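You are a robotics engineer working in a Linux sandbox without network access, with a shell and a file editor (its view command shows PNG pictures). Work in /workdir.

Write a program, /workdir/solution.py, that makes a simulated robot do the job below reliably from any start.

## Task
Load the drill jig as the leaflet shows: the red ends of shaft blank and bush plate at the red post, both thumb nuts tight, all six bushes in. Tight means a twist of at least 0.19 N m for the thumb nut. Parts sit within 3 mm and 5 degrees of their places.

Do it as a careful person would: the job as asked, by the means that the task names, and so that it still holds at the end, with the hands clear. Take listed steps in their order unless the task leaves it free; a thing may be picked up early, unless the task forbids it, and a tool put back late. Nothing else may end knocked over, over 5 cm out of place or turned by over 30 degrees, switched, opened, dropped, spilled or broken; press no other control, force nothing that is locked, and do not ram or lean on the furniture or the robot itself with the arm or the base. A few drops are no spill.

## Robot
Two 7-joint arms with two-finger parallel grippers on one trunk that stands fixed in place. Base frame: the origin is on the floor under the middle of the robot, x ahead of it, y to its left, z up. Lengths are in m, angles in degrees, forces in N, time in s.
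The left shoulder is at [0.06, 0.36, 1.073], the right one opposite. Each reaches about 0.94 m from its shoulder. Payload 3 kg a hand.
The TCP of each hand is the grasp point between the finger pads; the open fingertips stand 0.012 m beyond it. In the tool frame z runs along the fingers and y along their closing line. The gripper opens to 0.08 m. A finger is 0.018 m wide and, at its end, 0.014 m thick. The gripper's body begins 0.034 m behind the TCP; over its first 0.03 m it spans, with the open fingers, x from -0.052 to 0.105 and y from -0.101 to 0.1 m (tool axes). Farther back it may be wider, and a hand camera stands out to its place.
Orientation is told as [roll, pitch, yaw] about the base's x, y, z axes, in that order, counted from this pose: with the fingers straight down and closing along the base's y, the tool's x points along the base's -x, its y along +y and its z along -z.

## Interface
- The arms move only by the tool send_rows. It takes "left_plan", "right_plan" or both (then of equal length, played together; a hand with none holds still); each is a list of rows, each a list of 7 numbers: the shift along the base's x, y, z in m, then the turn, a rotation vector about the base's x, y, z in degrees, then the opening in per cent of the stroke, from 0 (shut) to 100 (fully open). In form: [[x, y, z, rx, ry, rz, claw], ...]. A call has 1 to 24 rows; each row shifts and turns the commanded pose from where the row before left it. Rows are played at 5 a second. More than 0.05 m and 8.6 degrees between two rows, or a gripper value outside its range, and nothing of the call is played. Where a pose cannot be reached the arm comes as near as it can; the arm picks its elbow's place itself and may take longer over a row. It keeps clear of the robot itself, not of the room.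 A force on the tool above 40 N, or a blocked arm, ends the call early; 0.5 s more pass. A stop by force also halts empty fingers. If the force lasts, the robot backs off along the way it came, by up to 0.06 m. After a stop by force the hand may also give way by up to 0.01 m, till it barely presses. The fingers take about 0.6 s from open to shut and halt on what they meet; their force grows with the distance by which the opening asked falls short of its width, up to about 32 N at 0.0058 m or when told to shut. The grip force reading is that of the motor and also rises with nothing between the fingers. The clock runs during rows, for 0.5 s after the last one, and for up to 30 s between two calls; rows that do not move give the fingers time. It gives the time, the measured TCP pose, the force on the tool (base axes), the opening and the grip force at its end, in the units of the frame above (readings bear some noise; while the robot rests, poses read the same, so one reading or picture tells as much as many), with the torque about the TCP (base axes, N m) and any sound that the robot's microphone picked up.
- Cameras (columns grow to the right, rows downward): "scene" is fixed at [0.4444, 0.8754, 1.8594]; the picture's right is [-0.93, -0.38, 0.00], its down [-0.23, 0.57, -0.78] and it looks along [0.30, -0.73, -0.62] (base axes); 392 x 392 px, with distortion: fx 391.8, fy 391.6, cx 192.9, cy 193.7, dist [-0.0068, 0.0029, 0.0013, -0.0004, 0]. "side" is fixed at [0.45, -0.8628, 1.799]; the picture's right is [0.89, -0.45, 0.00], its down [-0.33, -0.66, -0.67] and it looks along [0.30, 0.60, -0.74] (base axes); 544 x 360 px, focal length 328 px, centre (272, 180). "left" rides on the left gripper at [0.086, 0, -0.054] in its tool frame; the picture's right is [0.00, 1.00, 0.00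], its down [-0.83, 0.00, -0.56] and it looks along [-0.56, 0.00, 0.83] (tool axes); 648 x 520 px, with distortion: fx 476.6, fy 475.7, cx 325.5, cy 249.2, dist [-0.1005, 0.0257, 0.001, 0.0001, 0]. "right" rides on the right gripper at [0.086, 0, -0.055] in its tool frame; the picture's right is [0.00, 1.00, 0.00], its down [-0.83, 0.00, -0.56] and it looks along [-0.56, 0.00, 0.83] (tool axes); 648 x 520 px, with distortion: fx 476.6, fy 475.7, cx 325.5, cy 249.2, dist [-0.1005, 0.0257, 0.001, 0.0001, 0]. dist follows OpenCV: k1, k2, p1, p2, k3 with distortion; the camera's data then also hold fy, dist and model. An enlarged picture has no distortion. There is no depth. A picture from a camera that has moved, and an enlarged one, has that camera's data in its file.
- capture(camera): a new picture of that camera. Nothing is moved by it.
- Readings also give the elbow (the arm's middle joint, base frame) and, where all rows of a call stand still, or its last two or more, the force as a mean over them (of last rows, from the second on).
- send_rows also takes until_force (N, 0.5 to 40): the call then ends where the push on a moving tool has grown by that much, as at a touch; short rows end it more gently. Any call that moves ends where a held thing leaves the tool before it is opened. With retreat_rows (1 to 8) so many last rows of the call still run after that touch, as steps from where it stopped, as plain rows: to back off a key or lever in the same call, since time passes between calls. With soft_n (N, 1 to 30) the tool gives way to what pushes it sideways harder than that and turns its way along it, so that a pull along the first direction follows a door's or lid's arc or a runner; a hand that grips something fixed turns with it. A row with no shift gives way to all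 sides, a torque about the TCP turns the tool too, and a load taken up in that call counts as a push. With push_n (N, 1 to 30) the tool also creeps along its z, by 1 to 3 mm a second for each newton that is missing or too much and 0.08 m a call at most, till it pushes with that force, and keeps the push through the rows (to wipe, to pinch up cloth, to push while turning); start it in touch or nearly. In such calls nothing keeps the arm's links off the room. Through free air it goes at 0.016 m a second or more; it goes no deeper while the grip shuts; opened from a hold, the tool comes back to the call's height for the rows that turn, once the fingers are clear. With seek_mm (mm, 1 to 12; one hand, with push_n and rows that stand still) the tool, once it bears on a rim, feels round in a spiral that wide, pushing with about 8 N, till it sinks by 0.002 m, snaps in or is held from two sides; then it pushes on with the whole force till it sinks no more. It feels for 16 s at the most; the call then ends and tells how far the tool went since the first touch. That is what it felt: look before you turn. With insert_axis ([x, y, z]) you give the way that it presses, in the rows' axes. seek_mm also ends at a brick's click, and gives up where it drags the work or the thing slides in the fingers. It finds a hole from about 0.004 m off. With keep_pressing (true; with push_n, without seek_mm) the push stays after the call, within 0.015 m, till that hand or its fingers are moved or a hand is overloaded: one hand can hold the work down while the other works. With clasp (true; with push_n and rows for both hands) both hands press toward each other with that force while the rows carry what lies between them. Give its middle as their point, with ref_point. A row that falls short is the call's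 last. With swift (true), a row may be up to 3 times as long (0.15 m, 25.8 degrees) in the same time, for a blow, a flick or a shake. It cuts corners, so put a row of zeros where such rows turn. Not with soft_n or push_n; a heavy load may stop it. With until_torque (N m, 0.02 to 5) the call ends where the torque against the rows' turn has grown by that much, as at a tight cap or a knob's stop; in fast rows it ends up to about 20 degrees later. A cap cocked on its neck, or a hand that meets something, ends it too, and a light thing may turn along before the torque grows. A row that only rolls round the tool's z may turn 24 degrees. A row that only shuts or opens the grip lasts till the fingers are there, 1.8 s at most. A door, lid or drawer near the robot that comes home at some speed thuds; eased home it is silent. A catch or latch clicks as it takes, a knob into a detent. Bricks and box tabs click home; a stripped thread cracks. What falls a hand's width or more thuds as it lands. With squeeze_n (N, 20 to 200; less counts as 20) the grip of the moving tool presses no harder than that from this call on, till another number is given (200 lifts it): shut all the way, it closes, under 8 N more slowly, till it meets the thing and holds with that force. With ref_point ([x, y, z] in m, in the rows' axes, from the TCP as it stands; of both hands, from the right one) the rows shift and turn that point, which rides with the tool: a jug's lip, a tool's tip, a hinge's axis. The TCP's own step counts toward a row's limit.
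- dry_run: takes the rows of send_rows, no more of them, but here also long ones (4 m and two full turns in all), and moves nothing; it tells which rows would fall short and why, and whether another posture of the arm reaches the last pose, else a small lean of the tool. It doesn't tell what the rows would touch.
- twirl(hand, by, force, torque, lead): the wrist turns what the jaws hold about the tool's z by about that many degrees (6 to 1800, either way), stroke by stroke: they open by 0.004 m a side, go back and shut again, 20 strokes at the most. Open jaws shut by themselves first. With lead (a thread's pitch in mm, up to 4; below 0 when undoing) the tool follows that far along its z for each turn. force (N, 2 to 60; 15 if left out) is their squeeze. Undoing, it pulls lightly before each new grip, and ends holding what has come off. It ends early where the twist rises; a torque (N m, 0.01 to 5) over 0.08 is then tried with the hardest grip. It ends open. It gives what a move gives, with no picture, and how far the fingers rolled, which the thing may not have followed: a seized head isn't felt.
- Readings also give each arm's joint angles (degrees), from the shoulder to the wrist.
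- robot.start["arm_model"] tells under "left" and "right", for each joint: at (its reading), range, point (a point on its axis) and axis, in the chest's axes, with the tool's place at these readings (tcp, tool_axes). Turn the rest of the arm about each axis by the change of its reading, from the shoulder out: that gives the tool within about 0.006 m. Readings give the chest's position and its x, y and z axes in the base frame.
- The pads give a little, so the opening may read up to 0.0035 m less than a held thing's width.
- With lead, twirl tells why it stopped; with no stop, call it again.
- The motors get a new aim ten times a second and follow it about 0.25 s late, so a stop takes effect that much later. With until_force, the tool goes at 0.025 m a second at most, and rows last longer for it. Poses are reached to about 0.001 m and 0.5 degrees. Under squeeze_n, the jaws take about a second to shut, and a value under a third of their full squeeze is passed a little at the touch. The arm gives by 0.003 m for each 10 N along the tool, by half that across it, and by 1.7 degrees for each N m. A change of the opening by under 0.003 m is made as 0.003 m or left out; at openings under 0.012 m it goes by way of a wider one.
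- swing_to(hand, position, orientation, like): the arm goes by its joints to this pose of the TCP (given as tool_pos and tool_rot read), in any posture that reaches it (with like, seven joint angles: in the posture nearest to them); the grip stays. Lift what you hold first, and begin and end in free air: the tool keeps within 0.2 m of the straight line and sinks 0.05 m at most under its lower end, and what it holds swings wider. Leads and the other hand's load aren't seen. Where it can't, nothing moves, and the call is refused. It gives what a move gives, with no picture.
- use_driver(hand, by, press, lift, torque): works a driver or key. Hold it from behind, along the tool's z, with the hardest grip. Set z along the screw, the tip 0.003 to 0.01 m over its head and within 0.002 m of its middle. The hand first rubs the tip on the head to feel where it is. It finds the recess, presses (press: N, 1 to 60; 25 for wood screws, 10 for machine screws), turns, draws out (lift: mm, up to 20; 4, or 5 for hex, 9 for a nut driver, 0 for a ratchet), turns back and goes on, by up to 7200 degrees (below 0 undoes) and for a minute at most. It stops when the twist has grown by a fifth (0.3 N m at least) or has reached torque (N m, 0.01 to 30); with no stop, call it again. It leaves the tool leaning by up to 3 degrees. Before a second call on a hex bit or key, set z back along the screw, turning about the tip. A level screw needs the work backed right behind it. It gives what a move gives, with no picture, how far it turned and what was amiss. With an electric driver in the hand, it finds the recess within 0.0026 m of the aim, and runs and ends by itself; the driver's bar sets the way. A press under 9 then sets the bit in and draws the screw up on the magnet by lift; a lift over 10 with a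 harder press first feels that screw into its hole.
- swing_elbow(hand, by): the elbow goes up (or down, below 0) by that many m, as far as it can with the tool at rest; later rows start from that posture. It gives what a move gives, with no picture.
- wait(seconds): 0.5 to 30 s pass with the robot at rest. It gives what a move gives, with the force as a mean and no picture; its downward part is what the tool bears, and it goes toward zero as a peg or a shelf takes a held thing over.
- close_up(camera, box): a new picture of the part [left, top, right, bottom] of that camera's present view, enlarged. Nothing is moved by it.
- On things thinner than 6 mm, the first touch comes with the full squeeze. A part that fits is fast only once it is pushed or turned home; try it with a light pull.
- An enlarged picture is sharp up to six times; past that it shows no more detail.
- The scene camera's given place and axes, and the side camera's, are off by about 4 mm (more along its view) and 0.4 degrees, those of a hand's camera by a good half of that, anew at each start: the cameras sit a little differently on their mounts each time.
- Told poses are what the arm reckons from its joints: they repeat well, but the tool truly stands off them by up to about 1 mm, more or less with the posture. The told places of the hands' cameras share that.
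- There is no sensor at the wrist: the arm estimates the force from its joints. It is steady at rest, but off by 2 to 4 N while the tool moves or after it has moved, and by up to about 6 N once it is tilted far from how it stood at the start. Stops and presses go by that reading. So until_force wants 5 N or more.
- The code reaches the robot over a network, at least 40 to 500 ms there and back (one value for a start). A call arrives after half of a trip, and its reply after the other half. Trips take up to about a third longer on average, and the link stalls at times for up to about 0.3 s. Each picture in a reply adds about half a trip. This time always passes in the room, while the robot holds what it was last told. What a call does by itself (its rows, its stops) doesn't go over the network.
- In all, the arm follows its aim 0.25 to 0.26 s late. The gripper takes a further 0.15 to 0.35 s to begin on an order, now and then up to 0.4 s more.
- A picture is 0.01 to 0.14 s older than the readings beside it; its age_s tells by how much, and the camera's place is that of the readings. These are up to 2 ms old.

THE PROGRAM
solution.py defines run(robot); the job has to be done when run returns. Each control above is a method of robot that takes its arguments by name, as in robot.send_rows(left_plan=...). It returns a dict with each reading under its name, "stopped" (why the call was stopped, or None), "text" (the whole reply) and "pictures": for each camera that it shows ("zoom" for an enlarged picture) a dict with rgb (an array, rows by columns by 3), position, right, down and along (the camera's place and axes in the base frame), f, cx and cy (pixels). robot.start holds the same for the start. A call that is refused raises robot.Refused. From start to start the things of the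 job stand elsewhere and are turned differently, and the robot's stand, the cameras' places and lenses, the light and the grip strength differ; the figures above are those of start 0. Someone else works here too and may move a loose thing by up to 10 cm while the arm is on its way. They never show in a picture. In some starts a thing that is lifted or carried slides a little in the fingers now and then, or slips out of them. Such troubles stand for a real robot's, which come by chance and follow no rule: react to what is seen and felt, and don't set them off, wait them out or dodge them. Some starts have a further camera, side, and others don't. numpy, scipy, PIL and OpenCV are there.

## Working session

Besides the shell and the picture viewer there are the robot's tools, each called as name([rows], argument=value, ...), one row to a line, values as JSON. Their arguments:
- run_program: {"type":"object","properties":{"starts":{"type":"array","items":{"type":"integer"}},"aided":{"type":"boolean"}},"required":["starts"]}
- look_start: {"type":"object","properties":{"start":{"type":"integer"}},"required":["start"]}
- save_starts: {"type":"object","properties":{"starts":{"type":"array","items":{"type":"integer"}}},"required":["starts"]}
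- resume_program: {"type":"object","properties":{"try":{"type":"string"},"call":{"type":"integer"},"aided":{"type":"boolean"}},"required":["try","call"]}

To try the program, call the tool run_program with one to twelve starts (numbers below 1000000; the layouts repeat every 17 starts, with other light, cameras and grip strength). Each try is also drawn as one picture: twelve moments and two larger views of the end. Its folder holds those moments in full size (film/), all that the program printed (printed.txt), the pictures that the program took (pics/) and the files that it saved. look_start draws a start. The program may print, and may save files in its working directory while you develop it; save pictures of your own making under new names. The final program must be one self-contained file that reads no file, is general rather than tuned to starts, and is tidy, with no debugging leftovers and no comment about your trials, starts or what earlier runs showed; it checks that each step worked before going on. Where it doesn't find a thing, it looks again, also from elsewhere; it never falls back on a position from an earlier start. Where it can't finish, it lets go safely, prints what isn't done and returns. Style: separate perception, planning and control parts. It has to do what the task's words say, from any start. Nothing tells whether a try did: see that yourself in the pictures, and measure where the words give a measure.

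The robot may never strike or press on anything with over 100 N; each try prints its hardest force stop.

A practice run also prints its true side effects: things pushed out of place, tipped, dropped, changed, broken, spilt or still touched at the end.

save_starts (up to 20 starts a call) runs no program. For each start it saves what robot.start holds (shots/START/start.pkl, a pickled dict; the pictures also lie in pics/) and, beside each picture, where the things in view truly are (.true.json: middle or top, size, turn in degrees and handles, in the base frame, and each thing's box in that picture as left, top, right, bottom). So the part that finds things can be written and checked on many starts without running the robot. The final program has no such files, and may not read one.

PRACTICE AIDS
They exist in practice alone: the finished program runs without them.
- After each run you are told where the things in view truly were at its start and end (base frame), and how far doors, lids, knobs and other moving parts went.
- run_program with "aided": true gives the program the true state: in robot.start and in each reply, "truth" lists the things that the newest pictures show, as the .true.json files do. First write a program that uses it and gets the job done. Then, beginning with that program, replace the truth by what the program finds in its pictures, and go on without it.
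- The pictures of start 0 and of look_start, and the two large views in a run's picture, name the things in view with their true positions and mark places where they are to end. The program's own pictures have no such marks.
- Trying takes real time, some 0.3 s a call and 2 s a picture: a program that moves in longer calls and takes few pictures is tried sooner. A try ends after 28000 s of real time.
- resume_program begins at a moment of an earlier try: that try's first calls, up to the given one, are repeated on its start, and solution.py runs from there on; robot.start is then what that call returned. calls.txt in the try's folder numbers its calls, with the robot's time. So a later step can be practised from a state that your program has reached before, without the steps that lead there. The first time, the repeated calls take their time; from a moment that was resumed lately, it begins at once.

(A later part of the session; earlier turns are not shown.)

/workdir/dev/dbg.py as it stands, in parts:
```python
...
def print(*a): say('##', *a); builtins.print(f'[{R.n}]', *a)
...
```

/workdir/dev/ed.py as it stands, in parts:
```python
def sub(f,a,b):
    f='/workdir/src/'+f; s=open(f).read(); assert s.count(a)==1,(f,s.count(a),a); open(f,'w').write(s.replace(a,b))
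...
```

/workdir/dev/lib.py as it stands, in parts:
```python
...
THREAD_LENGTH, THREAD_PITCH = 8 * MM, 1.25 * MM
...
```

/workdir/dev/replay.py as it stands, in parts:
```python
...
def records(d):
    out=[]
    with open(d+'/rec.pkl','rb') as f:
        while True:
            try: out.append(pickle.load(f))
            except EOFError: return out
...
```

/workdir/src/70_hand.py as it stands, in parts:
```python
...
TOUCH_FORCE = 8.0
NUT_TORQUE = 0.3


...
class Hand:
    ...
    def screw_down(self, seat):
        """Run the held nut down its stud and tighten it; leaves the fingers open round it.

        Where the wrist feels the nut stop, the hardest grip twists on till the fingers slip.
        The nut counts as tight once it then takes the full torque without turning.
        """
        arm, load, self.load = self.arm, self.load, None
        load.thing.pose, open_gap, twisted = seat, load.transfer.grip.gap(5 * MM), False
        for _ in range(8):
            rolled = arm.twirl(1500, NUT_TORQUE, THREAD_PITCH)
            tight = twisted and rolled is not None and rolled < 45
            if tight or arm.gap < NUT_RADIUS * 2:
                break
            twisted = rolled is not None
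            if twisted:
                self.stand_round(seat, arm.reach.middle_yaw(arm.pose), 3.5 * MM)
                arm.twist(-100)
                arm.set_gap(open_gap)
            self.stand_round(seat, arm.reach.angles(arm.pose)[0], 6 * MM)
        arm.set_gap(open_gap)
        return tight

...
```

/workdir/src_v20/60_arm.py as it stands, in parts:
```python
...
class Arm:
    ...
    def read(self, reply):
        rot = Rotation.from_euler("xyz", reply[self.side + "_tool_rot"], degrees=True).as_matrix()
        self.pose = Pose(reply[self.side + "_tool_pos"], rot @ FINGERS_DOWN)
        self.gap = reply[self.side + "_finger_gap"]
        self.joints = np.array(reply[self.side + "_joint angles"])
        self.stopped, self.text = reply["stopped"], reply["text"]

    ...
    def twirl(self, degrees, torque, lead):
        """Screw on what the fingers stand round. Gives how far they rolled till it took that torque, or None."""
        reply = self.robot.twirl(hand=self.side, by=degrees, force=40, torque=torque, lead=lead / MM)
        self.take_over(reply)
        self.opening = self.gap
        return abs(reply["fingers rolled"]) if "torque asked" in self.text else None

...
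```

```bash
cd /workdir && cat src/00_head.py src/10_shapes.py
```

```text
"""Load the drill jig: vee blocks, shaft blank, bush plate, thumb nuts, drill bushes.

The right arm does the work and sees with its hand camera; the left arm stands aside.
The file has four parts: the shapes of the things, perception, planning and control,
followed by the job itself. Lengths are in metres and angles in degrees.
"""

import copy
import math
from dataclasses import dataclass
from functools import cached_property
from itertools import product

import cv2
import numpy as np
from scipy import ndimage
from scipy.spatial.transform import Rotation

MM = 0.001
X, Y, Z = np.eye(3)


# ======================================================================================
# Geometry
# ======================================================================================

def unit(v):
    v = np.asarray(v, float)
    return v / np.maximum(np.linalg.norm(v, axis=-1, keepdims=True), 1e-12)


def norm(v):
    return float(np.linalg.norm(v))


def turn(axis, degrees):
    return cv2.Rodrigues(np.asarray(axis, float) * math.radians(degrees))[0]


def turn_vector(rot):
    return Rotation.from_matrix(rot).as_rotvec(degrees=True)


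def heading(v):
    return np.degrees(np.arctan2(v[..., 1], v[..., 0]))


def angle_between(a, b):
    return math.degrees(math.acos(np.clip(unit(a) @ unit(b), -1, 1)))


def wrap(degrees, period=360.0):
    return (degrees + period / 2) % period - period / 2


def shortest_turn(a, b):
    """The smallest rotation that takes direction a to direction b."""
    axis = np.cross(a, b)
    return turn(unit(axis) if norm(axis) > 1e-9 else X, angle_between(a, b))


class Pose:
    """A place and an orientation, or a stack of them; the columns of rot are the thing's own axes."""

    def __init__(self, pos, rot=None):
        self.pos = np.array(pos, float)
        self.rot = np.eye(3) if rot is None else np.array(rot, float)

    def __call__(self, points):
        return np.asarray(points, float) @ self.rot.T + self.pos

    def each(self, points):
        """The points as each pose of a stack carries them."""
        return points @ self.rot.transpose(0, 2, 1) + self.pos[:, None]

    def __getitem__(self, index):
        return Pose(self.pos[index], self.rot[index])

    def __matmul__(self, other):
        return Pose(self(other.pos), self.rot @ other.rot)

    def inverse(self):
        return Pose(-self.rot.T @ self.pos, self.rot.T)

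    def local(self, points):
        return (np.asarray(points, float) - self.pos) @ self.rot

    def shifted(self, shift):
        return Pose(self.pos + shift, self.rot)

    def axis(self, index):
        return self.rot[..., index]


def angle_apart(a, b):
    return norm(turn_vector(a.rot @ b.rot.T))


FINGERS_DOWN = np.diag([-1.0, 1.0, -1.0])


def hand_rot(yaw, tilt=0.0, roll=0.0):
    """The tool's axes. Tilt turns about the closing line and, above zero, raises the camera."""
    return turn(Z, yaw) @ turn(Y, tilt) @ turn(X, roll) @ FINGERS_DOWN


def hand_angles(rot):
    return Rotation.from_matrix(rot @ FINGERS_DOWN).as_euler("ZYX", degrees=True)


# ======================================================================================
# Shapes of the things
#
# Each thing has its origin in the middle of its underside (the shaft: on its axis), z up,
# and, if it has a red end, x toward that end.
# ======================================================================================

POST_X = 134 * MM
POCKET_X = (53.7 * MM, -61.7 * MM)
POCKET_FLOOR, DECK_TOP, SHOULDER_TOP, STUD_TOP = 10 * MM, 16 * MM, 43 * MM, 68 * MM
SHAFT_LEVEL, PLATE_TOP = 38.1 * MM, 55 * MM
THREAD_LENGTH, THREAD_PITCH = 8 * MM, 1.25 * MM
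PLATE_HALF, PLATE_HEIGHT = (149 * MM, 16 * MM), 12 * MM
BUSH_HOLE_X = tuple(x * MM for x in (-75, -48, -21, 6, 33, 72))
VEE_HALF, VEE_HEIGHT, GROOVE = (15 * MM, 18 * MM), 30 * MM, 9 * MM
SHAFT_HALF, SHAFT_RADIUS = 125 * MM, 5 * MM
NUT_RADIUS, NUT_HEIGHT = 13 * MM, 14 * MM
HEAD_RADIUS, SHANK_RADIUS, SHANK_LENGTH, BUSH_HEIGHT = 8 * MM, 4.4 * MM, 10 * MM, 20 * MM
RACK_HALF, RACK_HEIGHT = (52 * MM, 34 * MM), 15 * MM
RACK_HOLES = [(x * MM, y * MM) for x in (-36, 0, 36) for y in (-18, 18)]


def line(a, b, step=2.5 * MM):
    """Points along a straight edge, clear of its corners, with their directions."""
    a, b = np.asarray(a, float), np.asarray(b, float)
    count = max(2, int(norm(b - a) / step))
    share = 0.06 + 0.88 * (np.arange(count) + 0.5) / count
    return a + share[:, None] * (b - a), np.tile(unit(b - a), (count, 1))


def frame(x0, x1, y0, y1, z, step=2.5 * MM):
    corners = [(x0, y0, z), (x1, y0, z), (x1, y1, z), (x0, y1, z)]
    return [line(corners[i - 1], corners[i], step) for i in range(4)]


def circle(centre, radius, count=16, toward=None):
    """Points round a circle about z; with toward, only the part that faces that place."""
    angle = np.arange(count) * 2 * np.pi / count
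    out = np.stack([np.cos(angle), np.sin(angle), 0 * angle], axis=1)
    if toward is not None:
        out = out[out @ (toward - centre) > radius]
    return np.asarray(centre) + radius * out, np.cross(Z, out)


def flanks(x, radius, z0, z1, eye, step=2 * MM):
    """The two outline edges of an upright cylinder at (x, 0), as seen from eye."""
    to_eye = (eye - x * X) * [1, 1, 0]
    near = radius / max(norm(to_eye), 1e-9)
    if near > 0.7:
        return []
    ahead, aside = unit(to_eye), np.cross(Z, unit(to_eye)) * math.sqrt(1 - near ** 2)
    feet = [x * X + radius * (near * ahead + side * aside) for side in (1, -1)]
    return [line(foot + z0 * Z, foot + z1 * Z, step) for foot in feet]


def prism(profile, half_length, eye, step=2 * MM):
    """The edges that eye sees of a body drawn out along x from an anticlockwise (y, z) profile."""
    corners = np.array([(0, y, z) for y, z in profile])
    sides = np.roll(corners, -1, axis=0) - corners
    facing = np.einsum("ij,ij->i", np.cross(sides, X), eye - corners) > 0
    edges = []
    for i, corner in enumerate(corners):
        outer = np.cross(sides[i - 1], sides[i])[0] > 0
        if (facing[i - 1] or facing[i]) if outer else (facing[i - 1] and facing[i]):
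            edges.append(line(corner - half_length * X, corner + half_length * X, step))
        for end in (1, -1):
            if facing[i] or end * eye[0] > half_length:
                start = corner + end * half_length * X
                edges.append(line(start, start + sides[i], step))
    return edges


def post_edges(eye):
    edges = []
    for x in (POST_X, -POST_X):
        edges += flanks(x, 8 * MM, DECK_TOP + 2 * MM, SHOULDER_TOP - 2 * MM, eye)
        edges += flanks(x, 4 * MM, SHOULDER_TOP + 2 * MM, STUD_TOP - 2 * MM, eye)
        edges.append(circle((x, 0, STUD_TOP - 0.4 * MM), 3 * MM, 12))
    return edges


def jig_edges(eye):
    edges = post_edges(eye) + frame(112 * MM, 145 * MM, -27 * MM, -11 * MM, DECK_TOP, 4 * MM)
    for x in POCKET_X:
        edges += frame(x - 15.5 * MM, x + 15.5 * MM, -18.5 * MM, 18.5 * MM, DECK_TOP - 1 * MM, 4 * MM)
    for x in (151 * MM, -151 * MM):
        edges += [circle((x, y, 12 * MM), 4.2 * MM, 8) for y in (26 * MM, -26 * MM)]
    return edges


def plate_edges(eye):
    (x, y), z = PLATE_HALF, PLATE_HEIGHT
    edges = frame(-x, x, -y, y, z, 8 * MM)
    edges += [line((band, -y, z), (band, y, z), 4 * MM) for band in (92 * MM, 116 * MM)]
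    edges += [circle((hole, 0, z), 4.55 * MM, 14) for hole in BUSH_HOLE_X]
    return edges + [circle((hole, 0, z), 4.15 * MM, 14) for hole in (POST_X, -POST_X)]


def vee_edges(eye):
    (x, y), z = VEE_HALF, VEE_HEIGHT
    profile = [(-y, 0), (y, 0), (y, z), (GROOVE, z), (0, z - GROOVE), (-GROOVE, z), (-y, z)]
    return prism(profile, x, eye)


def shaft_edges(eye):
    along_x = turn(Y, 90)
    eye = along_x.T @ eye
    edges = flanks(0, SHAFT_RADIUS, -112 * MM, 94 * MM, eye, 4 * MM)
    edges += flanks(0, 4 * MM, 96 * MM, SHAFT_HALF, eye)
    edges += [circle(95 * MM * Z, 4.5 * MM, 24, eye)]
    edges += [circle(end * SHAFT_HALF * Z, 3.6 * MM, 24, eye) for end in (1, -1)]
    return [(points @ along_x.T, ways @ along_x.T) for points, ways in edges]


def rack_edges(eye):
    (x, y), z = RACK_HALF, RACK_HEIGHT
    return frame(-x, x, -y, y, z, 5 * MM) + [circle((*hole, z), 5.1 * MM, 10) for hole in RACK_HOLES]


def face_edges(z, radii, side, eye):
    """Circles on a round thing's end face, which looks up (side 1) or down (side -1)."""
    if side * (eye[2] - z) < 0.1 * norm(eye):
        return [circle(z * Z, radii[0], 32, eye)]
    return [circle(z * Z, radius, max(12, round(4 * radius / MM))) for radius in radii]


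def nut_edges(eye):
    edges = flanks(0, NUT_RADIUS, 1 * MM, NUT_HEIGHT - 1 * MM, eye)
    side = 1 if eye[2] > NUT_HEIGHT / 2 else -1
    return edges + face_edges(NUT_HEIGHT * (1 + side) / 2, (12 * MM, 4.7 * MM), side, eye)


def bush_edges(eye):
    edges = flanks(0, HEAD_RADIUS, SHANK_LENGTH + 1 * MM, BUSH_HEIGHT - 1 * MM, eye, 1 * MM)
    rise = (eye[2] - SHANK_LENGTH) / max(norm(eye[:2]), 1e-6)
    if rise > 1.2:
        edges += [circle(BUSH_HEIGHT * Z, 7.35 * MM, 28), circle(18.4 * MM * Z, 1.45 * MM, 20)]
    else:
        edges += face_edges(BUSH_HEIGHT, (7.3 * MM, 3 * MM), 1, eye)
    bare = SHANK_LENGTH - 1 * MM - max(rise, 0) * 6.7 * MM
    if bare > 3 * MM:
        edges += flanks(0, SHANK_RADIUS, 1 * MM, bare, eye, 1 * MM)
    if rise < 1.2:
        edges += face_edges(0, (3.7 * MM,), -1, eye) + face_edges(SHANK_LENGTH, (7.4 * MM,), -1, eye)
    return edges


def spread(low, high, step):
    return np.linspace(low, high, math.ceil((high - low) / step) + 1)


def block(low, high, step=1.4 * MM):
    """Points on the faces of a box."""
    points = np.stack(np.meshgrid(*map(spread, low, high, [step] * 3)), axis=-1).reshape(-1, 3)
    return points[np.any((points == low) | (points == high), axis=1)]


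def disc(radius, inner=0.0, step=1.4 * MM):
    rings = [circle(0 * Z, r, max(1, math.ceil(2 * np.pi * r / step)))[0] for r in spread(inner, radius, step)]
    return np.vstack(rings)


def drum(radius, z0, z1, step=1.4 * MM):
    """Points on the faces of an upright cylinder."""
    face, rim = disc(radius, 0, step), disc(radius, radius, step)
    return np.vstack([face + z0 * Z, face + z1 * Z] + [rim + z * Z for z in spread(z0, z1, step)])


def slab(half, height):
    return block((-half[0], -half[1], 0), (*half, height))


def jig_skin():
    post = np.vstack([drum(8 * MM, DECK_TOP, SHOULDER_TOP), drum(4 * MM, SHOULDER_TOP, STUD_TOP)])
    base, deck = slab((155 * MM, 33 * MM), 12.5 * MM), slab((147 * MM, 30 * MM), DECK_TOP)
    return np.vstack([base, deck, post + POST_X * X, post - POST_X * X])


def vee_skin():
    points = slab(VEE_HALF, VEE_HEIGHT)
    points[:, 2] = np.minimum(points[:, 2], VEE_HEIGHT - GROOVE + np.abs(points[:, 1]))
    return points


def blocks(*boxes_mm, step=1.4 * MM):
    return np.vstack([block(*np.array(box) * MM, step) for box in boxes_mm])


@dataclass(eq=False)
class Kind:
    """What is known of a kind of thing.

    rests lists the ways it can lie on the bench, the usual one first: each as its axes and the
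    height of its middle. spins are the turns about its own z that leave it as it was.
    """
    name: str
    edges: object
    skin: np.ndarray
    middle: np.ndarray
    rests: list
    spins: tuple = (0,)

    @cached_property
    def size(self):
        """How far it reaches from its middle along any of its axes."""
        return np.abs(self.skin - self.middle).max()


UPRIGHT, HEAD_DOWN, ANY_SPIN = np.eye(3), turn(Y, 180), tuple(range(0, 360, 10))
JIG = Kind("jig", jig_edges, jig_skin(), DECK_TOP / 2 * Z, [(UPRIGHT, DECK_TOP / 2)])
RACK = Kind("rack", rack_edges, slab(RACK_HALF, RACK_HEIGHT), RACK_HEIGHT / 2 * Z,
            [(UPRIGHT, RACK_HEIGHT / 2)], (0, 180))
PLATE = Kind("bush plate", plate_edges, slab(PLATE_HALF, PLATE_HEIGHT), PLATE_HEIGHT / 2 * Z,
             [(UPRIGHT, PLATE_HEIGHT / 2)])
SHAFT = Kind("shaft blank", shaft_edges, drum(SHAFT_RADIUS, -SHAFT_HALF, SHAFT_HALF) @ turn(Y, 90).T, 0 * Z,
             [(UPRIGHT, 19 * MM), (UPRIGHT, SHAFT_RADIUS)])
VEE = Kind("vee block", vee_edges, vee_skin(), VEE_HEIGHT / 2 * Z,
           [(UPRIGHT, VEE_HEIGHT / 2), (turn(X, 90), VEE_HALF[1]), (turn(Y, 90), VEE_HALF[0]),
            (HEAD_DOWN, VEE_HEIGHT / 2)], (0, 180))
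NUT = Kind("thumb nut", nut_edges, drum(NUT_RADIUS, 0, NUT_HEIGHT), NUT_HEIGHT / 2 * Z,
           [(UPRIGHT, NUT_HEIGHT / 2), (turn(Y, 90), NUT_RADIUS)], ANY_SPIN)
BUSH = Kind("drill bush", bush_edges,
            np.vstack([drum(SHANK_RADIUS, 0, SHANK_LENGTH), drum(HEAD_RADIUS, SHANK_LENGTH, BUSH_HEIGHT)]),
            BUSH_HEIGHT / 2 * Z,
            [(UPRIGHT, BUSH_HEIGHT / 2), (turn(Y, 90), HEAD_RADIUS), (turn(Y, 69), 7.4 * MM),
             (HEAD_DOWN, BUSH_HEIGHT / 2)], ANY_SPIN)
CRADLE = Kind("cradle", None, blocks(((-76, -14, 0), (76, 14, 7)), ((63, -14, 7), (76, 14, 22)),
                                     ((-76, -14, 7), (-63, 14, 22))), 0 * Z, [])
STAND = Kind("roller stand", None, blocks(((-19, -111, 23), (170, 111, 23)), ((17, -90, 64), (75, 90, 64)),
                                          ((45, -115, 100), (170, -85, 100)), ((88, -115, 100), (170, 70, 100))),
             0 * Z, [])
SMALL_KINDS = (VEE, NUT, BUSH)
```

```bash
cd /workdir && cat src/30_survey.py
```

```text
# ======================================================================================
# Perception: plans of the bench, and finding things in them
# ======================================================================================

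CELL = 2 * MM
TALLEST = 76 * MM
SURE_BY, LEAST_SUPPORT, LEAST_HELD_SUPPORT = 0.2, 0.5, 0.35


class Grid:
    """Square cells over a part of the bench."""

    def __init__(self, low, high, cell=CELL):
        self.low, self.cell = np.array(low[:2], float), cell
        self.shape = tuple(np.round((np.array(high[:2]) - self.low) / cell).astype(int) + 1)
        self.places = self.low + cell * np.stack(np.indices(self.shape), axis=-1)

    def at_height(self, z):
        return np.dstack([self.places, np.full(self.shape, z)]).astype(np.float32)

    def cells_of(self, points):
        """An index of the cells under these points; those outside count to the rim."""
        cells = np.clip(np.rint((points[..., :2] - self.low) / self.cell), 0, np.array(self.shape) - 1)
        return cells[..., 0].astype(int), cells[..., 1].astype(int)


def grown(heights, margin):
    """The heights with each thing made wider by the margin."""
    reach = round(margin / CELL)
    offsets = np.indices((2 * reach + 1,) * 2) - reach
    return cv2.dilate(heights, (np.hypot(*offsets) < reach + 0.5).astype(np.uint8))


def colours_at(views, points):
    """The colour classes at these points as a mean over the views, and how many views show each."""
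    total = sum(sample(view.colours, view.project(points)) for view in views)
    return total[..., :-1] / np.maximum(total[..., -1:], 0.5), total[..., -1]


def bench_level(views, grid, levels):
    """The bench's height: the views agree best on the outlines of things about a centimetre over it."""
    def blur(z):
        colours, count = colours_at(views, grid.at_height(z + 10 * MM))
        bench = colours[count > 1.9, BENCH]
        return (bench * (1 - bench)).mean() if len(bench) > 1000 else 1.0
    return min(levels, key=blur)


def carve_heights(views, grid, bench_z):
    """How high things may stand on each cell, and which cells are on the bench.

    Space through which the views see bare bench is empty; the rest is taken for solid.
    """
    heights = np.zeros(grid.shape, np.float32)
    for height in np.arange(0, TALLEST, 3 * MM):
        colours, count = colours_at(views, grid.at_height(bench_z + height))
        empty = colours[..., BENCH] * count > np.clip(0.25 * count, 0.6, 1.5)
        if height == 0:
            bare = empty
        standing = heights > height - 2 * MM if height > VEE_HEIGHT else True
        heights[~empty & standing] = height + 1.5 * MM
    front, right = (np.argmax(share > 0.6 * share.max()) + 3 for share in (bare.mean(axis=1), bare.mean(axis=0)))
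    area = np.zeros(grid.shape, bool)
    area[front:, right:] = True
    near_rim = ~ndimage.binary_erosion(area, iterations=15, border_value=1)
    return heights * (area & ~(near_rim & bare)), area


def patch(x0, x1, y0, y1):
    return block((x0 * MM, y0 * MM, 0), (x1 * MM, y1 * MM, 0))


def ring(inner, outer):
    return disc(outer * MM, inner * MM)


def surround(x, y, near, far):
    """A band round a rectangle of these half sizes (mm)."""
    points = patch(-x - far, x + far, -y - far, y + far)
    return points[np.any(np.abs(points[:, :2]) > np.array([x + near, y + near]) * MM, axis=1)]


# What each kind looks like from above: heights at which to look, the step in yaw, the least
# score that counts, and a list of weight, colour class and region.
PATTERNS = {
    JIG: ((16,), 2, 0.6, [(0.35, PLAIN, patch(-145, 105, -25, 25)), (0.35, RED, patch(114, 143, -25, -13)),
                          (0.3, BENCH, surround(155, 33, 5, 12))]),
    PLATE: ((12,), 1.5, 0.5, [(0.4, BLUE, patch(-147, 90, -14, 14)), (0.3, RED, patch(94, 114, -14, 14)),
                              (0.3, BENCH, surround(149, 16, 3, 8))]),
    SHAFT: ((19, 5), 1.5, 0.6, [(0.3, PLAIN, patch(-123, 92, -3, 3)), (0.4, RED, patch(97, 123, -2, 2)),
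                                (0.3, BENCH, surround(15, 4, 3, 8) + 110 * MM * X)]),
    RACK: ((15,), 3, 0.6, [(0.6, DARK, patch(-50, 50, -32, 32)), (0.4, BENCH, surround(52, 34, 4, 10))]),
    STAND: ((20,), 3, 0.7, [(0.3, DARK, ring(0, 9)), (0.3, BRIGHT, ring(13, 17)),
                            (0.2, BRIGHT, patch(-15, 15, -105, 105)), (0.2, BENCH, patch(-32, -24, -110, 110)),
                            (-0.3, BENCH, patch(20, 60, -105, 105))]),
    VEE: ((30,), 15, 0.6, [(0.6, DARK, patch(-13, 13, -16, 16)), (0.4, BENCH, surround(15, 18, 8, 14))]),
    NUT: ((14,), 360, 0.35, [(0.8, BRASS, ring(0, 11)), (0.3, BRIGHT, ring(6, 11)), (-0.8, BRASS, ring(17, 21)),
                             (0.2, BENCH, ring(17, 21))]),
    BUSH: ((20, 25, 12), 360, 0.25, [(1, BRIGHT, ring(0, 7)), (-1, BRIGHT, ring(12, 15)),
                                     (-1, BRASS, ring(0, 15))]),
}


def match_pattern(kind, views, grid, bench_z, most):
    """The likeliest places of a kind of thing, best first, each as a pose on the bench and a score."""
    heights, yaw_step, least, regions = PATTERNS[kind]
    half = math.ceil(max(np.linalg.norm(points, axis=1).max() for *_, points in regions) / grid.cell)
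    stencil = Grid(-half * grid.cell * np.ones(2), half * grid.cell * np.ones(2), grid.cell)
    best, best_yaw = np.zeros(grid.shape), np.zeros(grid.shape)
    for height in heights:
        colours, _ = colours_at(views, grid.at_height(bench_z + height * MM))
        for yaw in np.arange(0, 360 / min(len(kind.spins), 2), yaw_step):
            score = 0
            for weight, colour, points in regions:
                kernel = np.zeros(stencil.shape, np.float32)
                np.add.at(kernel, stencil.cells_of(points @ turn(Z, yaw).T), weight / len(points))
                score += cv2.filter2D(colours[..., colour], -1, kernel, borderType=cv2.BORDER_CONSTANT)
            best_yaw[score > best] = yaw
            best = np.maximum(best, score)
    found = []
    while len(found) < most and best.max() > least:
        cell = np.unravel_index(best.argmax(), grid.shape)
        found.append((Pose([*grid.places[cell], bench_z], turn(Z, best_yaw[cell])), best.max()))
        best[np.linalg.norm(grid.places - grid.places[cell], axis=2) < max(0.7 * half * grid.cell, 14 * MM)] = 0
    return found


@dataclass
class Looks:
    """How a kind of part is told from other things, whichever way it lies.

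    It is spotted by its mark, a blob of that colour and radius round a point in its own axes.
    A fit counts if it has the least share of the right colours and the least support.
    """
    colour: int
    mark_colour: int
    mark: np.ndarray
    radius: float
    least_share: float
    least_support: float


LOOKS = {
    VEE: Looks(DARK, DARK, VEE.middle, 11 * MM, 0.5, 0.65),
    NUT: Looks(BRASS, BRASS, NUT.middle, 6 * MM, 0.25, 0.6),
    BUSH: Looks(PLAIN, BRIGHT, BUSH.middle, 5 * MM, 0.4, 0.63),
    SHAFT: Looks(PLAIN, RED, 110 * MM * X, 4 * MM, 0.3, 0.42),
    PLATE: Looks(BLUE, RED, PLATE.middle + 104 * MM * X, 6 * MM, 0.3, 0.45),
}


def few_points(kind, count=80):
    return np.random.default_rng(0).choice(kind.skin, count)


def colour_share(kind, poses, views):
    """For each of a stack of poses, how much of the thing the views would show in its own colours."""
    looks, points = LOOKS[kind], few_points(kind)
    colours, _ = colours_at(views, poses.each(points - np.clip(points - kind.middle, -1 * MM, 1 * MM)))
    if kind in SMALL_KINDS:
        return colours[..., looks.colour].mean(axis=1)
    marked = abs(points[:, 0] - looks.mark[0]) < 12 * MM
    return colours[:, ~marked, looks.colour].mean(axis=1) * colours[:, marked, looks.mark_colour].mean(axis=1)


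def mark_spots(kind, views, grid, bench_z, floors, ceilings, most=14):
    """The places between floors and ceilings where the views agree best on a blob like the kind's mark.

    A view that shows bare bench there speaks against it more than one that shows something else, which may hide it.
    """
    looks, heights, layers = LOOKS[kind], np.arange(2, 90, 3) * MM, []
    for height in heights:
        colours, _ = colours_at(views, grid.at_height(bench_z + height))
        layers.append(2 * colours[..., looks.mark_colour] / (1 + colours[..., looks.mark_colour] + colours[..., BENCH]))
    space, size = np.dstack(layers), looks.radius / np.array([grid.cell, grid.cell, 3 * MM])
    free = (floors[..., None] < heights) & (heights < ceilings[..., None])
    score = ndimage.gaussian_filter(space * free, 0.6 * size, mode="constant") - ndimage.gaussian_filter(space, 2 * size)
    peaks = np.argwhere((score == ndimage.maximum_filter(score, 7)) & (score > 0.12) & free)
    peaks = sorted(peaks, key=lambda peak: -score[tuple(peak)])[:most]
    return [np.array([*grid.places[i, j], bench_z + heights[k]]) for i, j, k in peaks]


@dataclass(eq=False)
class Thing:
    """support is the share of its edges that the views of it confirm; nan if they show too little to tell."""
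    kind: Kind
    pose: Pose
    support: float = math.nan
    seated: bool = False

    @property
    def middle(self):
        return self.pose(self.kind.middle)

    @property
    def mark(self):
        return self.pose(LOOKS[self.kind].mark)

    @property
    def upright(self):
        return self.pose.rot[2, 2] > 0.98


def support_of(thing):
    return thing.support


def level_axes(pose):
    """Upright axes with the pose's heading."""
    return turn(Z, heading(pose.axis(0)))


def fit_thing(kind, views, pose, reaches_mm=(4, 3, 2, 1.2, 0.8, 0.5), slack=(5, 5, 1, 0, 0, 10), hidden=None):
    """The thing at the pose near this one that suits the views best."""
    body = Body(kind.edges, pose, slack, level_axes(pose), kind.middle, hidden)
    fit_bodies(views, [body], reaches_mm)
    return Thing(kind, body.pose, body.support if body.seen >= 12 else math.nan)


def fit_held(kind, view, hold):
    """A held thing's pose in the tool's axes, if it is near this one; it may have slid or swivelled on the pads."""
    tool, fits = view.tool, []
    slack = 1, 0.3, 1.5, 0.3, 3, 0.3
    for drop, swivel in ((0, 0), (3, 0), (0, 7), (0, -7), (3, 7), (3, -7), (6, 0)):
        start = (tool @ Pose(0 * Z, turn(Y, swivel)) @ hold).shifted(-drop * MM * Z)
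        body = Body(kind.edges, start, slack, tool.rot, hold.local(6 * MM * Z))
        fit_bodies([view], [body], (2, 1.2, 0.8, 0.5))
        fits.append((body.support - 0.1 * bool(fits), tool.inverse() @ body.pose))
        if fits[0][0] > 0.8:
            break
    support, pose = max(fits, key=lambda fit: fit[0])
    return pose if support > LEAST_HELD_SUPPORT else None


def resting_poses(kind, rest, place):
    """The poses, one for each distinct heading, of a thing that rests like this on that place."""
    rot, height = rest
    if kind.spins is ANY_SPIN and abs(rot[2, 2]) > 0.99:
        yaws = [0]
    else:
        yaws = range(0, 360 if kind is BUSH or kind is VEE and abs(rot[2, 2]) < 0.1 else 180, 30)
    rots = [turn(Z, yaw) @ rot for yaw in yaws]
    return [Pose(place + height * Z - rot @ kind.middle, rot) for rot in rots]
```

```bash
cd /workdir && cat src/50_plan.py
```

```text
# ======================================================================================
# Planning: grips, clearance and reach
# ======================================================================================

STROKE, FINGER_REACH = 80 * MM, 12 * MM
ROOMS_TO_PICK, ROOM_TO_LET_GO = ((4 * MM, 0.0), (2 * MM, 2.5)), 2.2 * MM
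# Coming closer to something than a margin, and lower over it than the headroom, costs that much.
MARGINS, MARGIN_COSTS = np.array([12, 8, 4, 2, 0]) * MM, np.array([0.5, 1.5, 4.0, 14.0, math.inf])
FINGER_HEADROOM, BODY_HEADROOM = 0.9 * MM, np.array([8, 6, 4, 2.5, 1.5]) * MM
TRAVEL_HEADROOM, ROUGH_STRIDE = 12 * MM, 23
DETOUR_COST, EASY_COST, WORST_COST = 4.0, 17.0, 85.0


def hand_body():
    """Points on the palm, the camera and the wrist, in the tool's axes."""
    palm = blocks(((-20, -101, -95), (20, 101, -34.5)), step=6 * MM)
    palm[:, 0] *= np.interp(palm[:, 2], (-90 * MM, -34.5 * MM), (1.6, 1.0))
    lens = block((-13 * MM, -13 * MM, -25 * MM), (13 * MM, 13 * MM, 0), 5 * MM) @ turn(Y, -34).T
    rest = blocks(((-53, -16, -80), (-29, 16, -45)), ((25, -13, -90), (80, 13, -63)), step=6 * MM)
    return np.vstack([palm, lens + [84 * MM, 0, -56 * MM], rest, drum(45 * MM, -0.2, -0.105, 12 * MM)])


HAND_BODY = hand_body()
FINGERS = np.vstack([block(*box, 3.5 * MM) for box in finger_boxes(2 * MM)])
FINGER_SHIFTS = np.sign(FINGERS) * Y / 2


def finger_skin(gap, stride=1):
    """Points on the fingers at an opening, or at each of an array of openings."""
    return FINGERS[::stride] + np.multiply.outer(gap - 2 * MM, FINGER_SHIFTS[::stride])


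@dataclass(eq=False)
class Grip:
    """A way to hold a thing: the tool's pose in the thing's axes, and the width between the pads.

    With sweep, the tool stands that far off the thing's middle, and the fingers draw it in.
    A grip that isn't firm may let the thing swivel, and serves only to carry it to a free spot.
    """
    tool: Pose
    width: float
    cost: float
    sweep: float = 0.0
    firm: bool = True

    @property
    def least_gap(self):
        """With the fingers closer than this, the thing isn't held this way."""
        return self.width - 3.5 * MM if self.firm else 5 * MM

    def gap(self, room):
        return self.width + 2 * (self.sweep + room)

    def gaps(self, room):
        """The openings that the fingers go through as they close."""
        return np.linspace(self.gap(room), self.width, 2 if np.max(self.sweep) > 3 * MM else 1)


def round_grips(radius, z0, z1):
    """Grips across a round wall that reaches from z0 to z1."""
    wall = np.linspace(z0, z1, 20)[:, None] * Z
    tilts = [0] + [side * tilt for tilt in (6, 12, 21, 30, 38, 45, 52, 69, 90, 135, 180) for side in (1, -1)]
    for tilt, back, aside in product(tilts, np.arange(2, 13, 1.5), (0, 3, -3, 6, -6, 8.5, -8.5)):
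        rot = hand_rot(0, tilt)
        tool = Pose(wall.mean(axis=0) - rot @ [aside * MM, 0, back * MM], rot)
        x, _, z = tool.local(wall).T / MM
        held = ((np.abs(x) < 8.6) & (z < 11.6)).mean() * (z1 - z0) / MM
        if held > 4.2:
            cost = 0.25 * max(8 - held, 0) ** 2 + min(abs(tilt) / 15, 3) + abs(aside) / 4 + 0.1 * abs(back - 6.5)
            yield Grip(tool, 2 * radius, cost)


def vee_grips():
    for yaw, half, cost in ((0, VEE_HALF[1], 0), (90, VEE_HALF[0], 2)):
        for tilt, back, aside in product(range(-180, 180, 5), (8, 11, 14, 17), (0, 5, -5)):
            rot = hand_rot(yaw, tilt)
            tool = Pose(VEE.middle - rot @ [aside * MM, 0, back * MM], rot)
            shallow = 0.05 * (back - 10) ** 2
            yield Grip(tool, 2 * half, cost + shallow + abs(aside) / 4 + min(abs(tilt) / 3, 12))


def bar_grips(heights_mm, width):
    for yaw, along, (index, height) in product((0, 180), range(-48, 49, 8), enumerate(heights_mm)):
        yield Grip(Pose([along * MM, 0, height * MM], hand_rot(yaw)), width, (along / 14) ** 2 + index ** 2)


def pinches(thing, rot, draws, count=80):
    """A stack of grips on a light thing, with the tool turned like this; the tools are in the base frame."""
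    points = thing.pose(thing.kind.skin) @ rot
    low, high = points[:, 1].min(), points[:, 1].max()
    patches = points[points[:, 1] < low + 0.15 * MM], points[points[:, 1] > high - 0.15 * MM]
    ends = [patch.mean(axis=0) for patch in patches]
    aside, back, sweep = draws.uniform(-1, 1, (3, count))
    sweep *= abs(sweep) * (5 if thing.upright else 10) * MM
    tcps = (ends[0] + ends[1]) / 2 + np.stack([8 * MM * aside, sweep, 6 * MM * back - 8 * MM], axis=1)
    on_pads = [np.minimum(9 * MM - abs(patch[:, :1] - tcps[:, 0]), 12 * MM - (patch[:, 2:] - tcps[:, 2]))
               for patch in patches]
    inside = np.minimum(*(on_pad.max(axis=0) for on_pad in on_pads)) / MM
    cost = 4 + angle_between(ends[1] - ends[0], Y) / 8 + angle_between(rot[:, 2], -Z) / 15 + abs(sweep) / (3 * MM)
    cost += np.where(inside > 1.5, 0.4 * np.maximum(4 - inside, 0) ** 2, math.inf)
    return Grip(Pose(tcps @ rot.T, [rot] * count), np.full(count, high - low), cost, abs(sweep), firm=False)


def by_cost(grips):
    return sorted(grips, key=lambda grip: grip.cost)


GRIPS = {
    VEE: by_cost(vee_grips()),
    SHAFT: by_cost(bar_grips((4, 6.5, 8.5), 2 * SHAFT_RADIUS)),
    PLATE: by_cost(bar_grips((14.5, 17, 20), 2 * PLATE_HALF[1])),
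    NUT: by_cost(round_grips(NUT_RADIUS, 1 * MM, NUT_HEIGHT - 1 * MM)),
    BUSH: by_cost(round_grips(HEAD_RADIUS, SHANK_LENGTH + 0.7 * MM, BUSH_HEIGHT - 0.7 * MM)),
}
TURNING_GRIPS = [grip for grip in GRIPS[NUT] if grip.tool.rot[2, 2] < -0.999 and abs(grip.tool.pos[0]) < 1 * MM]


@dataclass(eq=False)
class Step:
    """A step of the leaflet.

    seats are in the jig's axes, in the order to fill them. A thing first meets the jig at entry
    over its seat, is pushed in with push newtons, and may be let go any of shorts over its seat.
    """
    kind: Kind
    seats: list
    grips: list
    entry: float
    push: float
    shorts: tuple = (0.0,)


STEPS = [
    Step(VEE, [Pose([x, 0, POCKET_FLOOR]) for x in POCKET_X], GRIPS[VEE], DECK_TOP - POCKET_FLOOR, 10),
    Step(SHAFT, [Pose([0, 0, SHAFT_LEVEL])], GRIPS[SHAFT], GROOVE - 2 * MM, 7),
    Step(PLATE, [Pose([0, 0, SHOULDER_TOP])], GRIPS[PLATE], STUD_TOP - SHOULDER_TOP, 15),
    Step(NUT, [Pose([x, 0, PLATE_TOP]) for x in (POST_X, -POST_X)], TURNING_GRIPS, STUD_TOP - PLATE_TOP, 8,
         (THREAD_LENGTH,)),
    Step(BUSH, [Pose([x, 0, PLATE_TOP - SHANK_LENGTH]) for x in BUSH_HOLE_X], GRIPS[BUSH], SHANK_LENGTH, 10,
         (0.0, 2 * MM, 4 * MM)),
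]


class Reach:
    """Which tool poses suit the arm."""

    WRIST_BACK, WRIST_ASIDE, WRIST_RADIUS = 0.207, 0.088, 0.07

    def __init__(self, shoulder):
        self.shoulder = shoulder

    def wrist(self, tool):
        """Where the forearm ends."""
        along = tool.axis(2)
        behind = tool.pos - self.WRIST_BACK * along
        inward = self.shoulder - behind
        return behind + self.WRIST_ASIDE * unit(inward - (inward * along).sum(axis=-1, keepdims=True) * along)

    def middle_yaw(self, tool):
        """The yaw at which the last joint is in the middle of its range."""
        return heading(tool.pos - self.shoulder) + 45

    def angles(self, tool):
        """The tool's yaw, tilt and roll; of the yaws a full turn apart, the one that the last joint can give."""
        angles, middle = hand_angles(tool.rot), self.middle_yaw(tool)
        angles[0] = middle + wrap(angles[0] - middle)
        return angles

    def stretch(self, tool):
        return np.linalg.norm(self.wrist(tool) - self.shoulder, axis=-1)

    def between(self, start, goal, shares):
        """Poses on the way from start to goal; it is straight unless that leads out of reach."""
        first, last = self.angles(start), self.angles(goal)
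        most = max(0.68, self.stretch(start), self.stretch(goal))
        poses = [Pose(start.pos + share * (goal.pos - start.pos), hand_rot(*(first + share * (last - first))))
                 for share in shares]
        return [pose.shifted(max(self.stretch(pose) - most, 0) * unit(self.shoulder - self.wrist(pose)) * [1, 1, 0])
                for pose in poses]

    def cost(self, tool):
        stretch = self.stretch(tool)
        twist = abs(wrap(heading(tool.axis(1)) - 90 - self.middle_yaw(tool)))
        cost = np.maximum(stretch - 0.66, 0) / (10 * MM) + np.maximum(twist - 135, 0) / 10
        return np.where((0.2 < stretch) & (stretch < 0.703) & (twist < 158), cost, math.inf)

    def view_of(self, camera, point, yaw, tilt, distance):
        """A tool pose that shows point, as near to this yaw and tilt as the arm can do."""
        ways = product(range(-180, 180, 15), (0, 12, -12, 24))
        poses = [(camera.tool_to_see(point, hand_rot(yaw + more_yaw, tilt + more_tilt), distance),
                  abs(more_yaw) / 60 + abs(more_tilt) / 4) for more_yaw, more_tilt in ways]
        pose, _ = min(poses, key=lambda way: way[1] + self.cost(way[0]))
        return pose if self.cost(pose) < math.inf else None


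@dataclass(eq=False)
class Transfer:
    """A thing's way from source to target; both poses are spun to suit the grip.

    seat is the step's seat that target stands for, or None for a place on the bench.
    """
    grip: Grip
    source: Pose
    target: Pose
    seat: Pose
    room: float
    short: float
    cost: float

    @property
    def pick(self):
        return self.source @ self.grip.tool

    @property
    def way_up(self):
        """The direction that the fingers come from: above, or along the faces of a thing that leans."""
        closing = self.pick.axis(1) * self.grip.firm
        return unit(Z - closing[2] * closing)


def cost_of(transfer):
    return transfer.cost if transfer else WORST_COST


class Planner:
    """Plans for one thing among the others as they now stand."""

    def __init__(self, bench, reach, thing=None):
        self.bench, self.reach, self.thing = bench, reach, thing
        heights = bench.heights(without=thing)
        self.tops = np.stack([bench.z + grown(heights, margin) for margin in MARGINS], axis=-1)
        self.spins = np.array([turn(Z, spin) for spin in (thing.kind.spins if thing else (0,))])
        self.known_holds = {}

    def headroom(self, points):
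        """For each margin, how far the lowest of these points is over what lies under it."""
        return (points[..., 2:] - self.tops[self.bench.grid.cells_of(points)]).min(axis=-2)

    def costs_of(self, tools, gaps, stride=1):
        """How awkward each of a stack of tool poses is; infinite if it is out of reach or touches something.

        A stride over one tries only some of the hand's points, and so gives a lower bound.
        """
        lean = np.degrees(np.arccos(np.clip(-tools.rot[:, 2, 2], -1, 1)))
        costs = self.reach.cost(tools) + np.maximum(lean - 35, 0) / 10 + 5 * abs(tools.rot[:, 2, 1])
        fingers = np.concatenate([finger_skin(gap, stride) for gap in gaps], axis=-2)
        for skin, least in ((fingers, FINGER_HEADROOM), (HAND_BODY[::stride], BODY_HEADROOM)):
            costs += np.where(self.headroom(tools.each(skin)) < least, MARGIN_COSTS, 0).sum(axis=1)
        wrist_room = self.headroom(self.reach.wrist(tools)[:, None])[:, 0]
        return np.where(wrist_room > self.reach.WRIST_RADIUS, costs, math.inf)

    def holds(self, pose, grip, room, lift=0.0, spun=True):
        """The best spins of a pose at which the hand has room for this grip: cost, spun pose and tool pose."""
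        key = pose, grip, room, lift
        if key not in self.known_holds:
            self.known_holds[key] = list(self.find_holds(pose, grip, room, lift, spun))
        return self.known_holds[key]

    def find_holds(self, pose, grip, room, lift, spun):
        rots = pose.rot @ (self.spins if spun else self.spins[:1])
        ups = rots[:, 2] @ grip.tool.rot
        most_roll = 0.08 if grip.firm and len(self.spins) > 2 else 0.62
        rots = rots[(abs(ups[:, 1]) < most_roll) & (ups[:, 2] < -0.55)]
        if len(rots):
            tools = Pose(pose.pos + rots @ grip.tool.pos + lift * Z, rots @ grip.tool.rot)
            bounds = self.costs_of(tools, grip.gaps(room), ROUGH_STRIDE)
            best = [index for index in np.argsort(bounds)[:8] if bounds[index] < math.inf]
            for index, cost in zip(best, self.costs_of(tools[best], grip.gaps(room)) if best else ()):
                if cost < math.inf:
                    yield cost, Pose(pose.pos, rots[index]), tools[index]

    def transfer(self, source, goals, grips, below, avoid=()):
        """The cheapest way from source to one of the goals that costs less than below, or None.

        A goal is a cost, a pose, how far over it the thing is let go, and the seat that it is.
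        avoid lists tool poses that have failed before.
        """
        best, least = None, min((goal[0] for goal in goals), default=math.inf)
        for grip in grips:
            picks = [(grip.cost + more + cost + 10 * sum(are_alike(tool, other) for other in avoid), pose, tool, room)
                     for room, more in ROOMS_TO_PICK if grip.cost + more + least < below
                     for cost, pose, tool in self.holds(source, grip, room, spun=grip.firm)]
            picks = sorted(picks, key=lambda pick: pick[0])[:12]
            for goal_cost, pose, short, seat in goals:
                if not picks or picks[0][0] + goal_cost >= below:
                    continue
                for pick, place in product(picks, self.holds(pose, grip, ROOM_TO_LET_GO, short)):
                    twist = abs(wrap(heading(pick[2].axis(1)) - heading(place[2].axis(1))))
                    cost = pick[0] + place[0] + goal_cost + twist / 360
                    if cost < below:
                        below, best = cost, Transfer(grip, pick[1], place[1], seat, pick[3], short, cost)
        return best

    def best_pinch(self, angles, draws):
        """The roomiest pinch with the tool at this yaw, tilt and roll: its cost, a lower bound of that, and itself."""
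        stack = pinches(self.thing, hand_rot(*angles), draws)
        gaps = stack.gaps(ROOMS_TO_PICK[-1][0])
        bounds = stack.cost + self.costs_of(stack.tool, gaps, ROUGH_STRIDE)
        few = np.argsort(bounds)[:4 if bounds.min() < WORST_COST else 1]
        costs = stack.cost[few] + self.costs_of(stack.tool[few], gaps[:, few])
        index = few[costs.argmin()]
        tool = self.thing.pose.inverse() @ stack.tool[index]
        return costs.min(), bounds.min(), Grip(tool, stack.width[index], stack.cost[index], stack.sweep[index], False)

    @cached_property
    def roomy_pinches(self):
        """Pinches that have room, found by drawing many at random and then more round the best."""
        draws, found = np.random.default_rng(self.bench.surveys), []
        shares = draws.uniform(-1, 1, (2000, 3))
        tries = shares * abs(shares) ** [0, 0.5, 1] * [180, 42, 28]
        for scatter in (6, 3, 0):
            found += [(*self.best_pinch(angles, draws), angles) for angles in tries]
            found.sort(key=lambda pinch: pinch[:2])
            tries = [angles + draws.normal(0, scatter, 3) for *_, angles in found[:40] for _ in range(15)]
        return by_cost(grip for cost, _, grip, _ in found[:300] if cost < WORST_COST)

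    def free_spots(self, count=2):
        """Places on the bench that have the most room round them."""
        bench, spots = self.bench, []
        room = ndimage.distance_transform_edt((self.tops[..., -1] < bench.z + 3 * MM) & bench.area) * CELL
        away = np.linalg.norm(bench.grid.places - self.thing.middle[:2], axis=2)
        merit = np.minimum(room, 0.06) - 0.04 * away
        while len(spots) < count:
            place = bench.grid.places[np.unravel_index(merit.argmax(), merit.shape)]
            merit[np.linalg.norm(bench.grid.places - place, axis=2) < 0.06] = -1
            spots.append(np.array([*place, bench.z]))
        return spots

    def stopovers(self, step, goals, rests):
        """Goals on the bench from which the thing can go on to the goals, or can be turned further upright."""
        found = []
        for spot, rest in product(self.free_spots(), rests):
            for pose in resting_poses(step.kind, rest, spot):
                onward = self.transfer(pose, goals, step.grips, EASY_COST)
                gain = pose.rot[2, 2] - self.thing.pose.rot[2, 2]
                if onward or gain > -0.1 and not self.thing.upright:
                    found.append((onward.cost if onward else EASY_COST * (1 if gain > 0.3 else 2), pose, 0.0, None))
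        return sorted(found, key=lambda goal: goal[0])

    def goals_at(self, step, seats):
        return [(0.3 * rank + (short - step.shorts[0]) / MM, self.bench.jig.pose @ seat, short, seat)
                for rank, seat in enumerate(seats) for short in step.shorts]

    def way_in(self, step, seats, avoid=()):
        """The thing's way straight to one of the seats, or None."""
        return self.transfer(self.thing.pose, self.goals_at(step, seats), step.grips, WORST_COST, avoid)

    def way_out(self, step, seats, below=WORST_COST, avoid=()):
        """A small thing's way to a better place to start from, or None."""
        kind, source, best = step.kind, self.thing.pose, None
        goals = self.goals_at(step, seats)[:6]
        rests = sorted(kind.rests, key=lambda rest: abs(rest[0][2, 2] - source.rot[2, 2]))
        tries = [(rests[:1], False)] + [(rests[:1], True)] * (kind is not VEE) + [(rests[1:], False)] * (not self.thing.upright)
        for ways, with_pinches in tries:
            grips = self.roomy_pinches if with_pinches else GRIPS[kind]
            best = self.transfer(source, self.stopovers(step, goals, ways), grips, below, avoid) or best
            below = best.cost if best else below
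            if below < EASY_COST - DETOUR_COST:
                break
        return best

    def next_move(self, step, seats, avoid=()):
        """The thing's way to one of the seats or, where that is too awkward, by way of a free spot."""
        direct = self.way_in(step, seats, avoid)
        if step.kind not in SMALL_KINDS or cost_of(direct) < EASY_COST:
            return direct
        return self.way_out(step, seats, cost_of(direct) - DETOUR_COST * bool(direct), avoid) or direct

    def early_move(self, step):
        """A way out that the thing should take now, as the loaded jig would hem it in; or None."""
        done, later = STEPS[:STEPS.index(step)], copy.copy(self.bench)
        later.things = [thing for thing in later.things if all(thing.kind is not other.kind for other in done)]
        later.things += [Thing(other.kind, later.jig.pose @ seat) for other in done for seat in other.seats]
        cost = cost_of(Planner(later, self.reach, self.thing).next_move(step, step.seats))
        return self.way_out(step, step.seats, cost - DETOUR_COST) if cost > EASY_COST else None

    def touches(self, tool, gap):
        skin = np.vstack([finger_skin(gap), HAND_BODY])
        return self.reach.cost(tool) == math.inf or self.headroom(tool(skin))[-1] < -2 * MM

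    def place_for(self, load):
        """Where to put down a load that can't go in: on a free spot, or else where it came from."""
        source, kind = load.transfer.source, self.thing.kind
        places = []
        if kind in SMALL_KINDS:
            lowest = source(kind.skin)[:, 2].min()
            for spot, yaw in product(self.free_spots(), range(0, 360, 30)):
                pose = Pose(spot + (source.pos[2] - lowest) * Z, turn(Z, yaw) @ source.rot)
                tool = (pose @ load.hold.inverse()).shifted(2 * MM * Z)
                places.append((self.costs_of(tool[None], [load.transfer.grip.gap(ROOM_TO_LET_GO)])[0], pose))
        return min(places + [(WORST_COST, source)], key=lambda place: place[0])[1]

    def safe_height(self, tools, skin):
        """The least height of the tool at which a skin clears everything at all of these poses."""
        return max(tool.pos[2] - self.headroom(tool(skin))[0] for tool in tools) + TRAVEL_HEADROOM


def between_pads(hold, grip, kind):
    """A thing's pose in the tool's axes once the pads have centred it and turned it to lie flat on them."""
    if not grip.firm:
        return hold.shifted(-hold(kind.middle) * Y)
    touch = grip.tool(8 * MM * Z)
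    rot = shortest_turn(hold.rot @ grip.tool.axis(1), Y) @ hold.rot
    return Pose(hold(touch) * [1, 0, 1] - rot @ touch, rot)


def are_alike(a, b):
    return norm(a.pos - b.pos) < 8 * MM and angle_apart(a, b) < 25
```

```bash
cd /workdir/dev && cat ed.py && python3 - <<'EOF'
from ed import *
sub('60_arm.py','''        self.gap = reply[self.side + "_finger_gap"]
''','''        self.gap, self.grip_force = reply[self.side + "_finger_gap"], reply[self.side + "_finger_force"]
''')
sub('70_hand.py','''NUT_TORQUE = 0.3
''','''# The torque asked of a nut: well over "tight", but no more than the pads pass on for each newton of grip.
NUT_TORQUES, TORQUE_PER_GRIP = (0.21, 0.3), 0.01
''')
sub('70_hand.py','''        for _ in range(8):
            rolled = arm.twirl(1500, NUT_TORQUE, THREAD_PITCH)
''','''        torque = float(np.clip(TORQUE_PER_GRIP * arm.grip_force, *NUT_TORQUES))
        for _ in range(8):
            rolled = arm.twirl(1500, torque, THREAD_PITCH)
''')
EOF
python3 - <<'EOF'
from replay import *
import glob, os
for d in sorted(glob.glob('../runs/02[02]*_start*')):
    rec=records(d)
    out=[]
    for i,(n,kw,r) in enumerate(rec):
        if n=='twirl' and rec[i-1][2].get('right_finger_gap',1)<0.03:
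            out.append(rec[i-1][2]['right_finger_force'])
    print(os.path.basename(d), max(x[2].get('right_finger_force',0) for x in rec), out)
EOF
./tr.sh 22 40 470 540 220
```

```text
def sub(f,a,b):
    f='/workdir/src/'+f; s=open(f).read(); assert s.count(a)==1,(f,s.count(a),a); open(f,'w').write(s.replace(a,b))
def between(f,a,b,new):
    f='/workdir/src/'+f; s=open(f).read(); assert s.count(a)==1,(f,s.count(a),a); i=s.index(a); j=s.index(b,i+1) if b else len(s); open(f,'w').write(s[:i]+new+s[j:])
020_start1 37.8 [37.1, 36.8]
020_start10 33.9 [32.6, 33.1]
020_start11 30.3 []
020_start12 37.6 [37.5, 36.6]
020_start13 23.6 []
020_start14 42.7 [41.7, 42.6]
020_start15 45.8 [44.9, 45.2]
020_start16 44.8 [43.6, 44.1]
020_start3 42.8 [41.6, 41.3]
020_start4 31.4 []
020_start5 44.8 [44.3, 43.9]
020_start9 41.0 [40.2, 39.8]
022_start34 44.7 [44.1, 44.7]
022_start36 36.8 [36.2, 36.4]
022_start39 40.7 [39.6, 39.5]
022_start40 34.6 [34.0, 33.4]
022_start41 23.7 [23.3, 23.0]
022_start43 37.6 [37.0, 37.3]
[475 p128 1283s] DROP drill bush [ 621.9 -208.4  892.6] gap 0.0
[475 p128 1283s] ## Setback: the drill bush slipped out of the fingers.
[480 p130 1292s] recognise drill bush guess [ 621.9 -208.4  864.8] -> drill bush [ 622.  -207.9  855.4] up 1.00 s0.97 err [-0.   0.1  0.4] tilt 0 yaw -57.0 col 0.85 
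[480 p130 1292s] PLAN drill bush [551.5  73.2 809.7] up 1.00 s0.89 err [ 0.5  0.2 -0.3] tilt 0 yaw 171.0 :: c0.9 g0.9 sw0 firm 1 seat 33 room4 sh0 pick [70.  0.  0.] place [80.  0.  0.] tool [-3. 23.]
[482 p131 1296s] again 1 drill bush [550.8  73.  809.9] up 1.00 s0.89 err [-0.2  0.  -0.1] tilt 0 yaw 171.0
[491 p132 1309s] take gap 14.9 hold [-2.8  0.  22.5] [180.    0.1 180. ] joints [ 27.7  35.   14.8 103.6 -12.5  43.  -21.2] 
[493 p132 1318s] DROP drill bush [ 621.9 -263.2  916.2] gap 0.0
[493 p132 1318s] ## Setback: the drill bush slipped out of the fingers.
[498 p134 1326s] recognise drill bush guess [ 621.9 -263.2  864.8] -> None err [ -0.1 -27.2   9.8] tilt 0 yaw -47.0 (8s)
[526 p147 1375s] remap 13 views 
[530 p149 1386s] recognise drill bush guess [ 620.  -293.5  861.8] -> drill bush [ 622.6 -295.6  855.2] up 0.99 s0.77 err [ 0.6  1.4 -9.8] tilt 180 yaw 179.0 col 0.82 (11s)
[530 p149 1386s] PLAN drill bush [ 622.6 -295.6  855.2] up 0.99 s0.77 err [ 0.6  1.4 -9.8] tilt 180 yaw 179.0 :: c1.3 g0.9 sw0 firm 1 seat 72 room4 sh0 pick [29. -7.  0.] place [-10.   0.   0.] tool [ 0.  24.5]
[532 p150 1400s] again 1 drill bush [ 622.7 -295.8  855.3] up 0.99 s0.48 err [ 0.7  1.2 -9.7] tilt 180 yaw 179.0
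[536 p152 1405s] again 2 drill bush [ 622.5 -295.7  855.2] up 0.99 s0.75 err [ 0.5  1.3 -9.8] tilt 180 yaw 179.0
```

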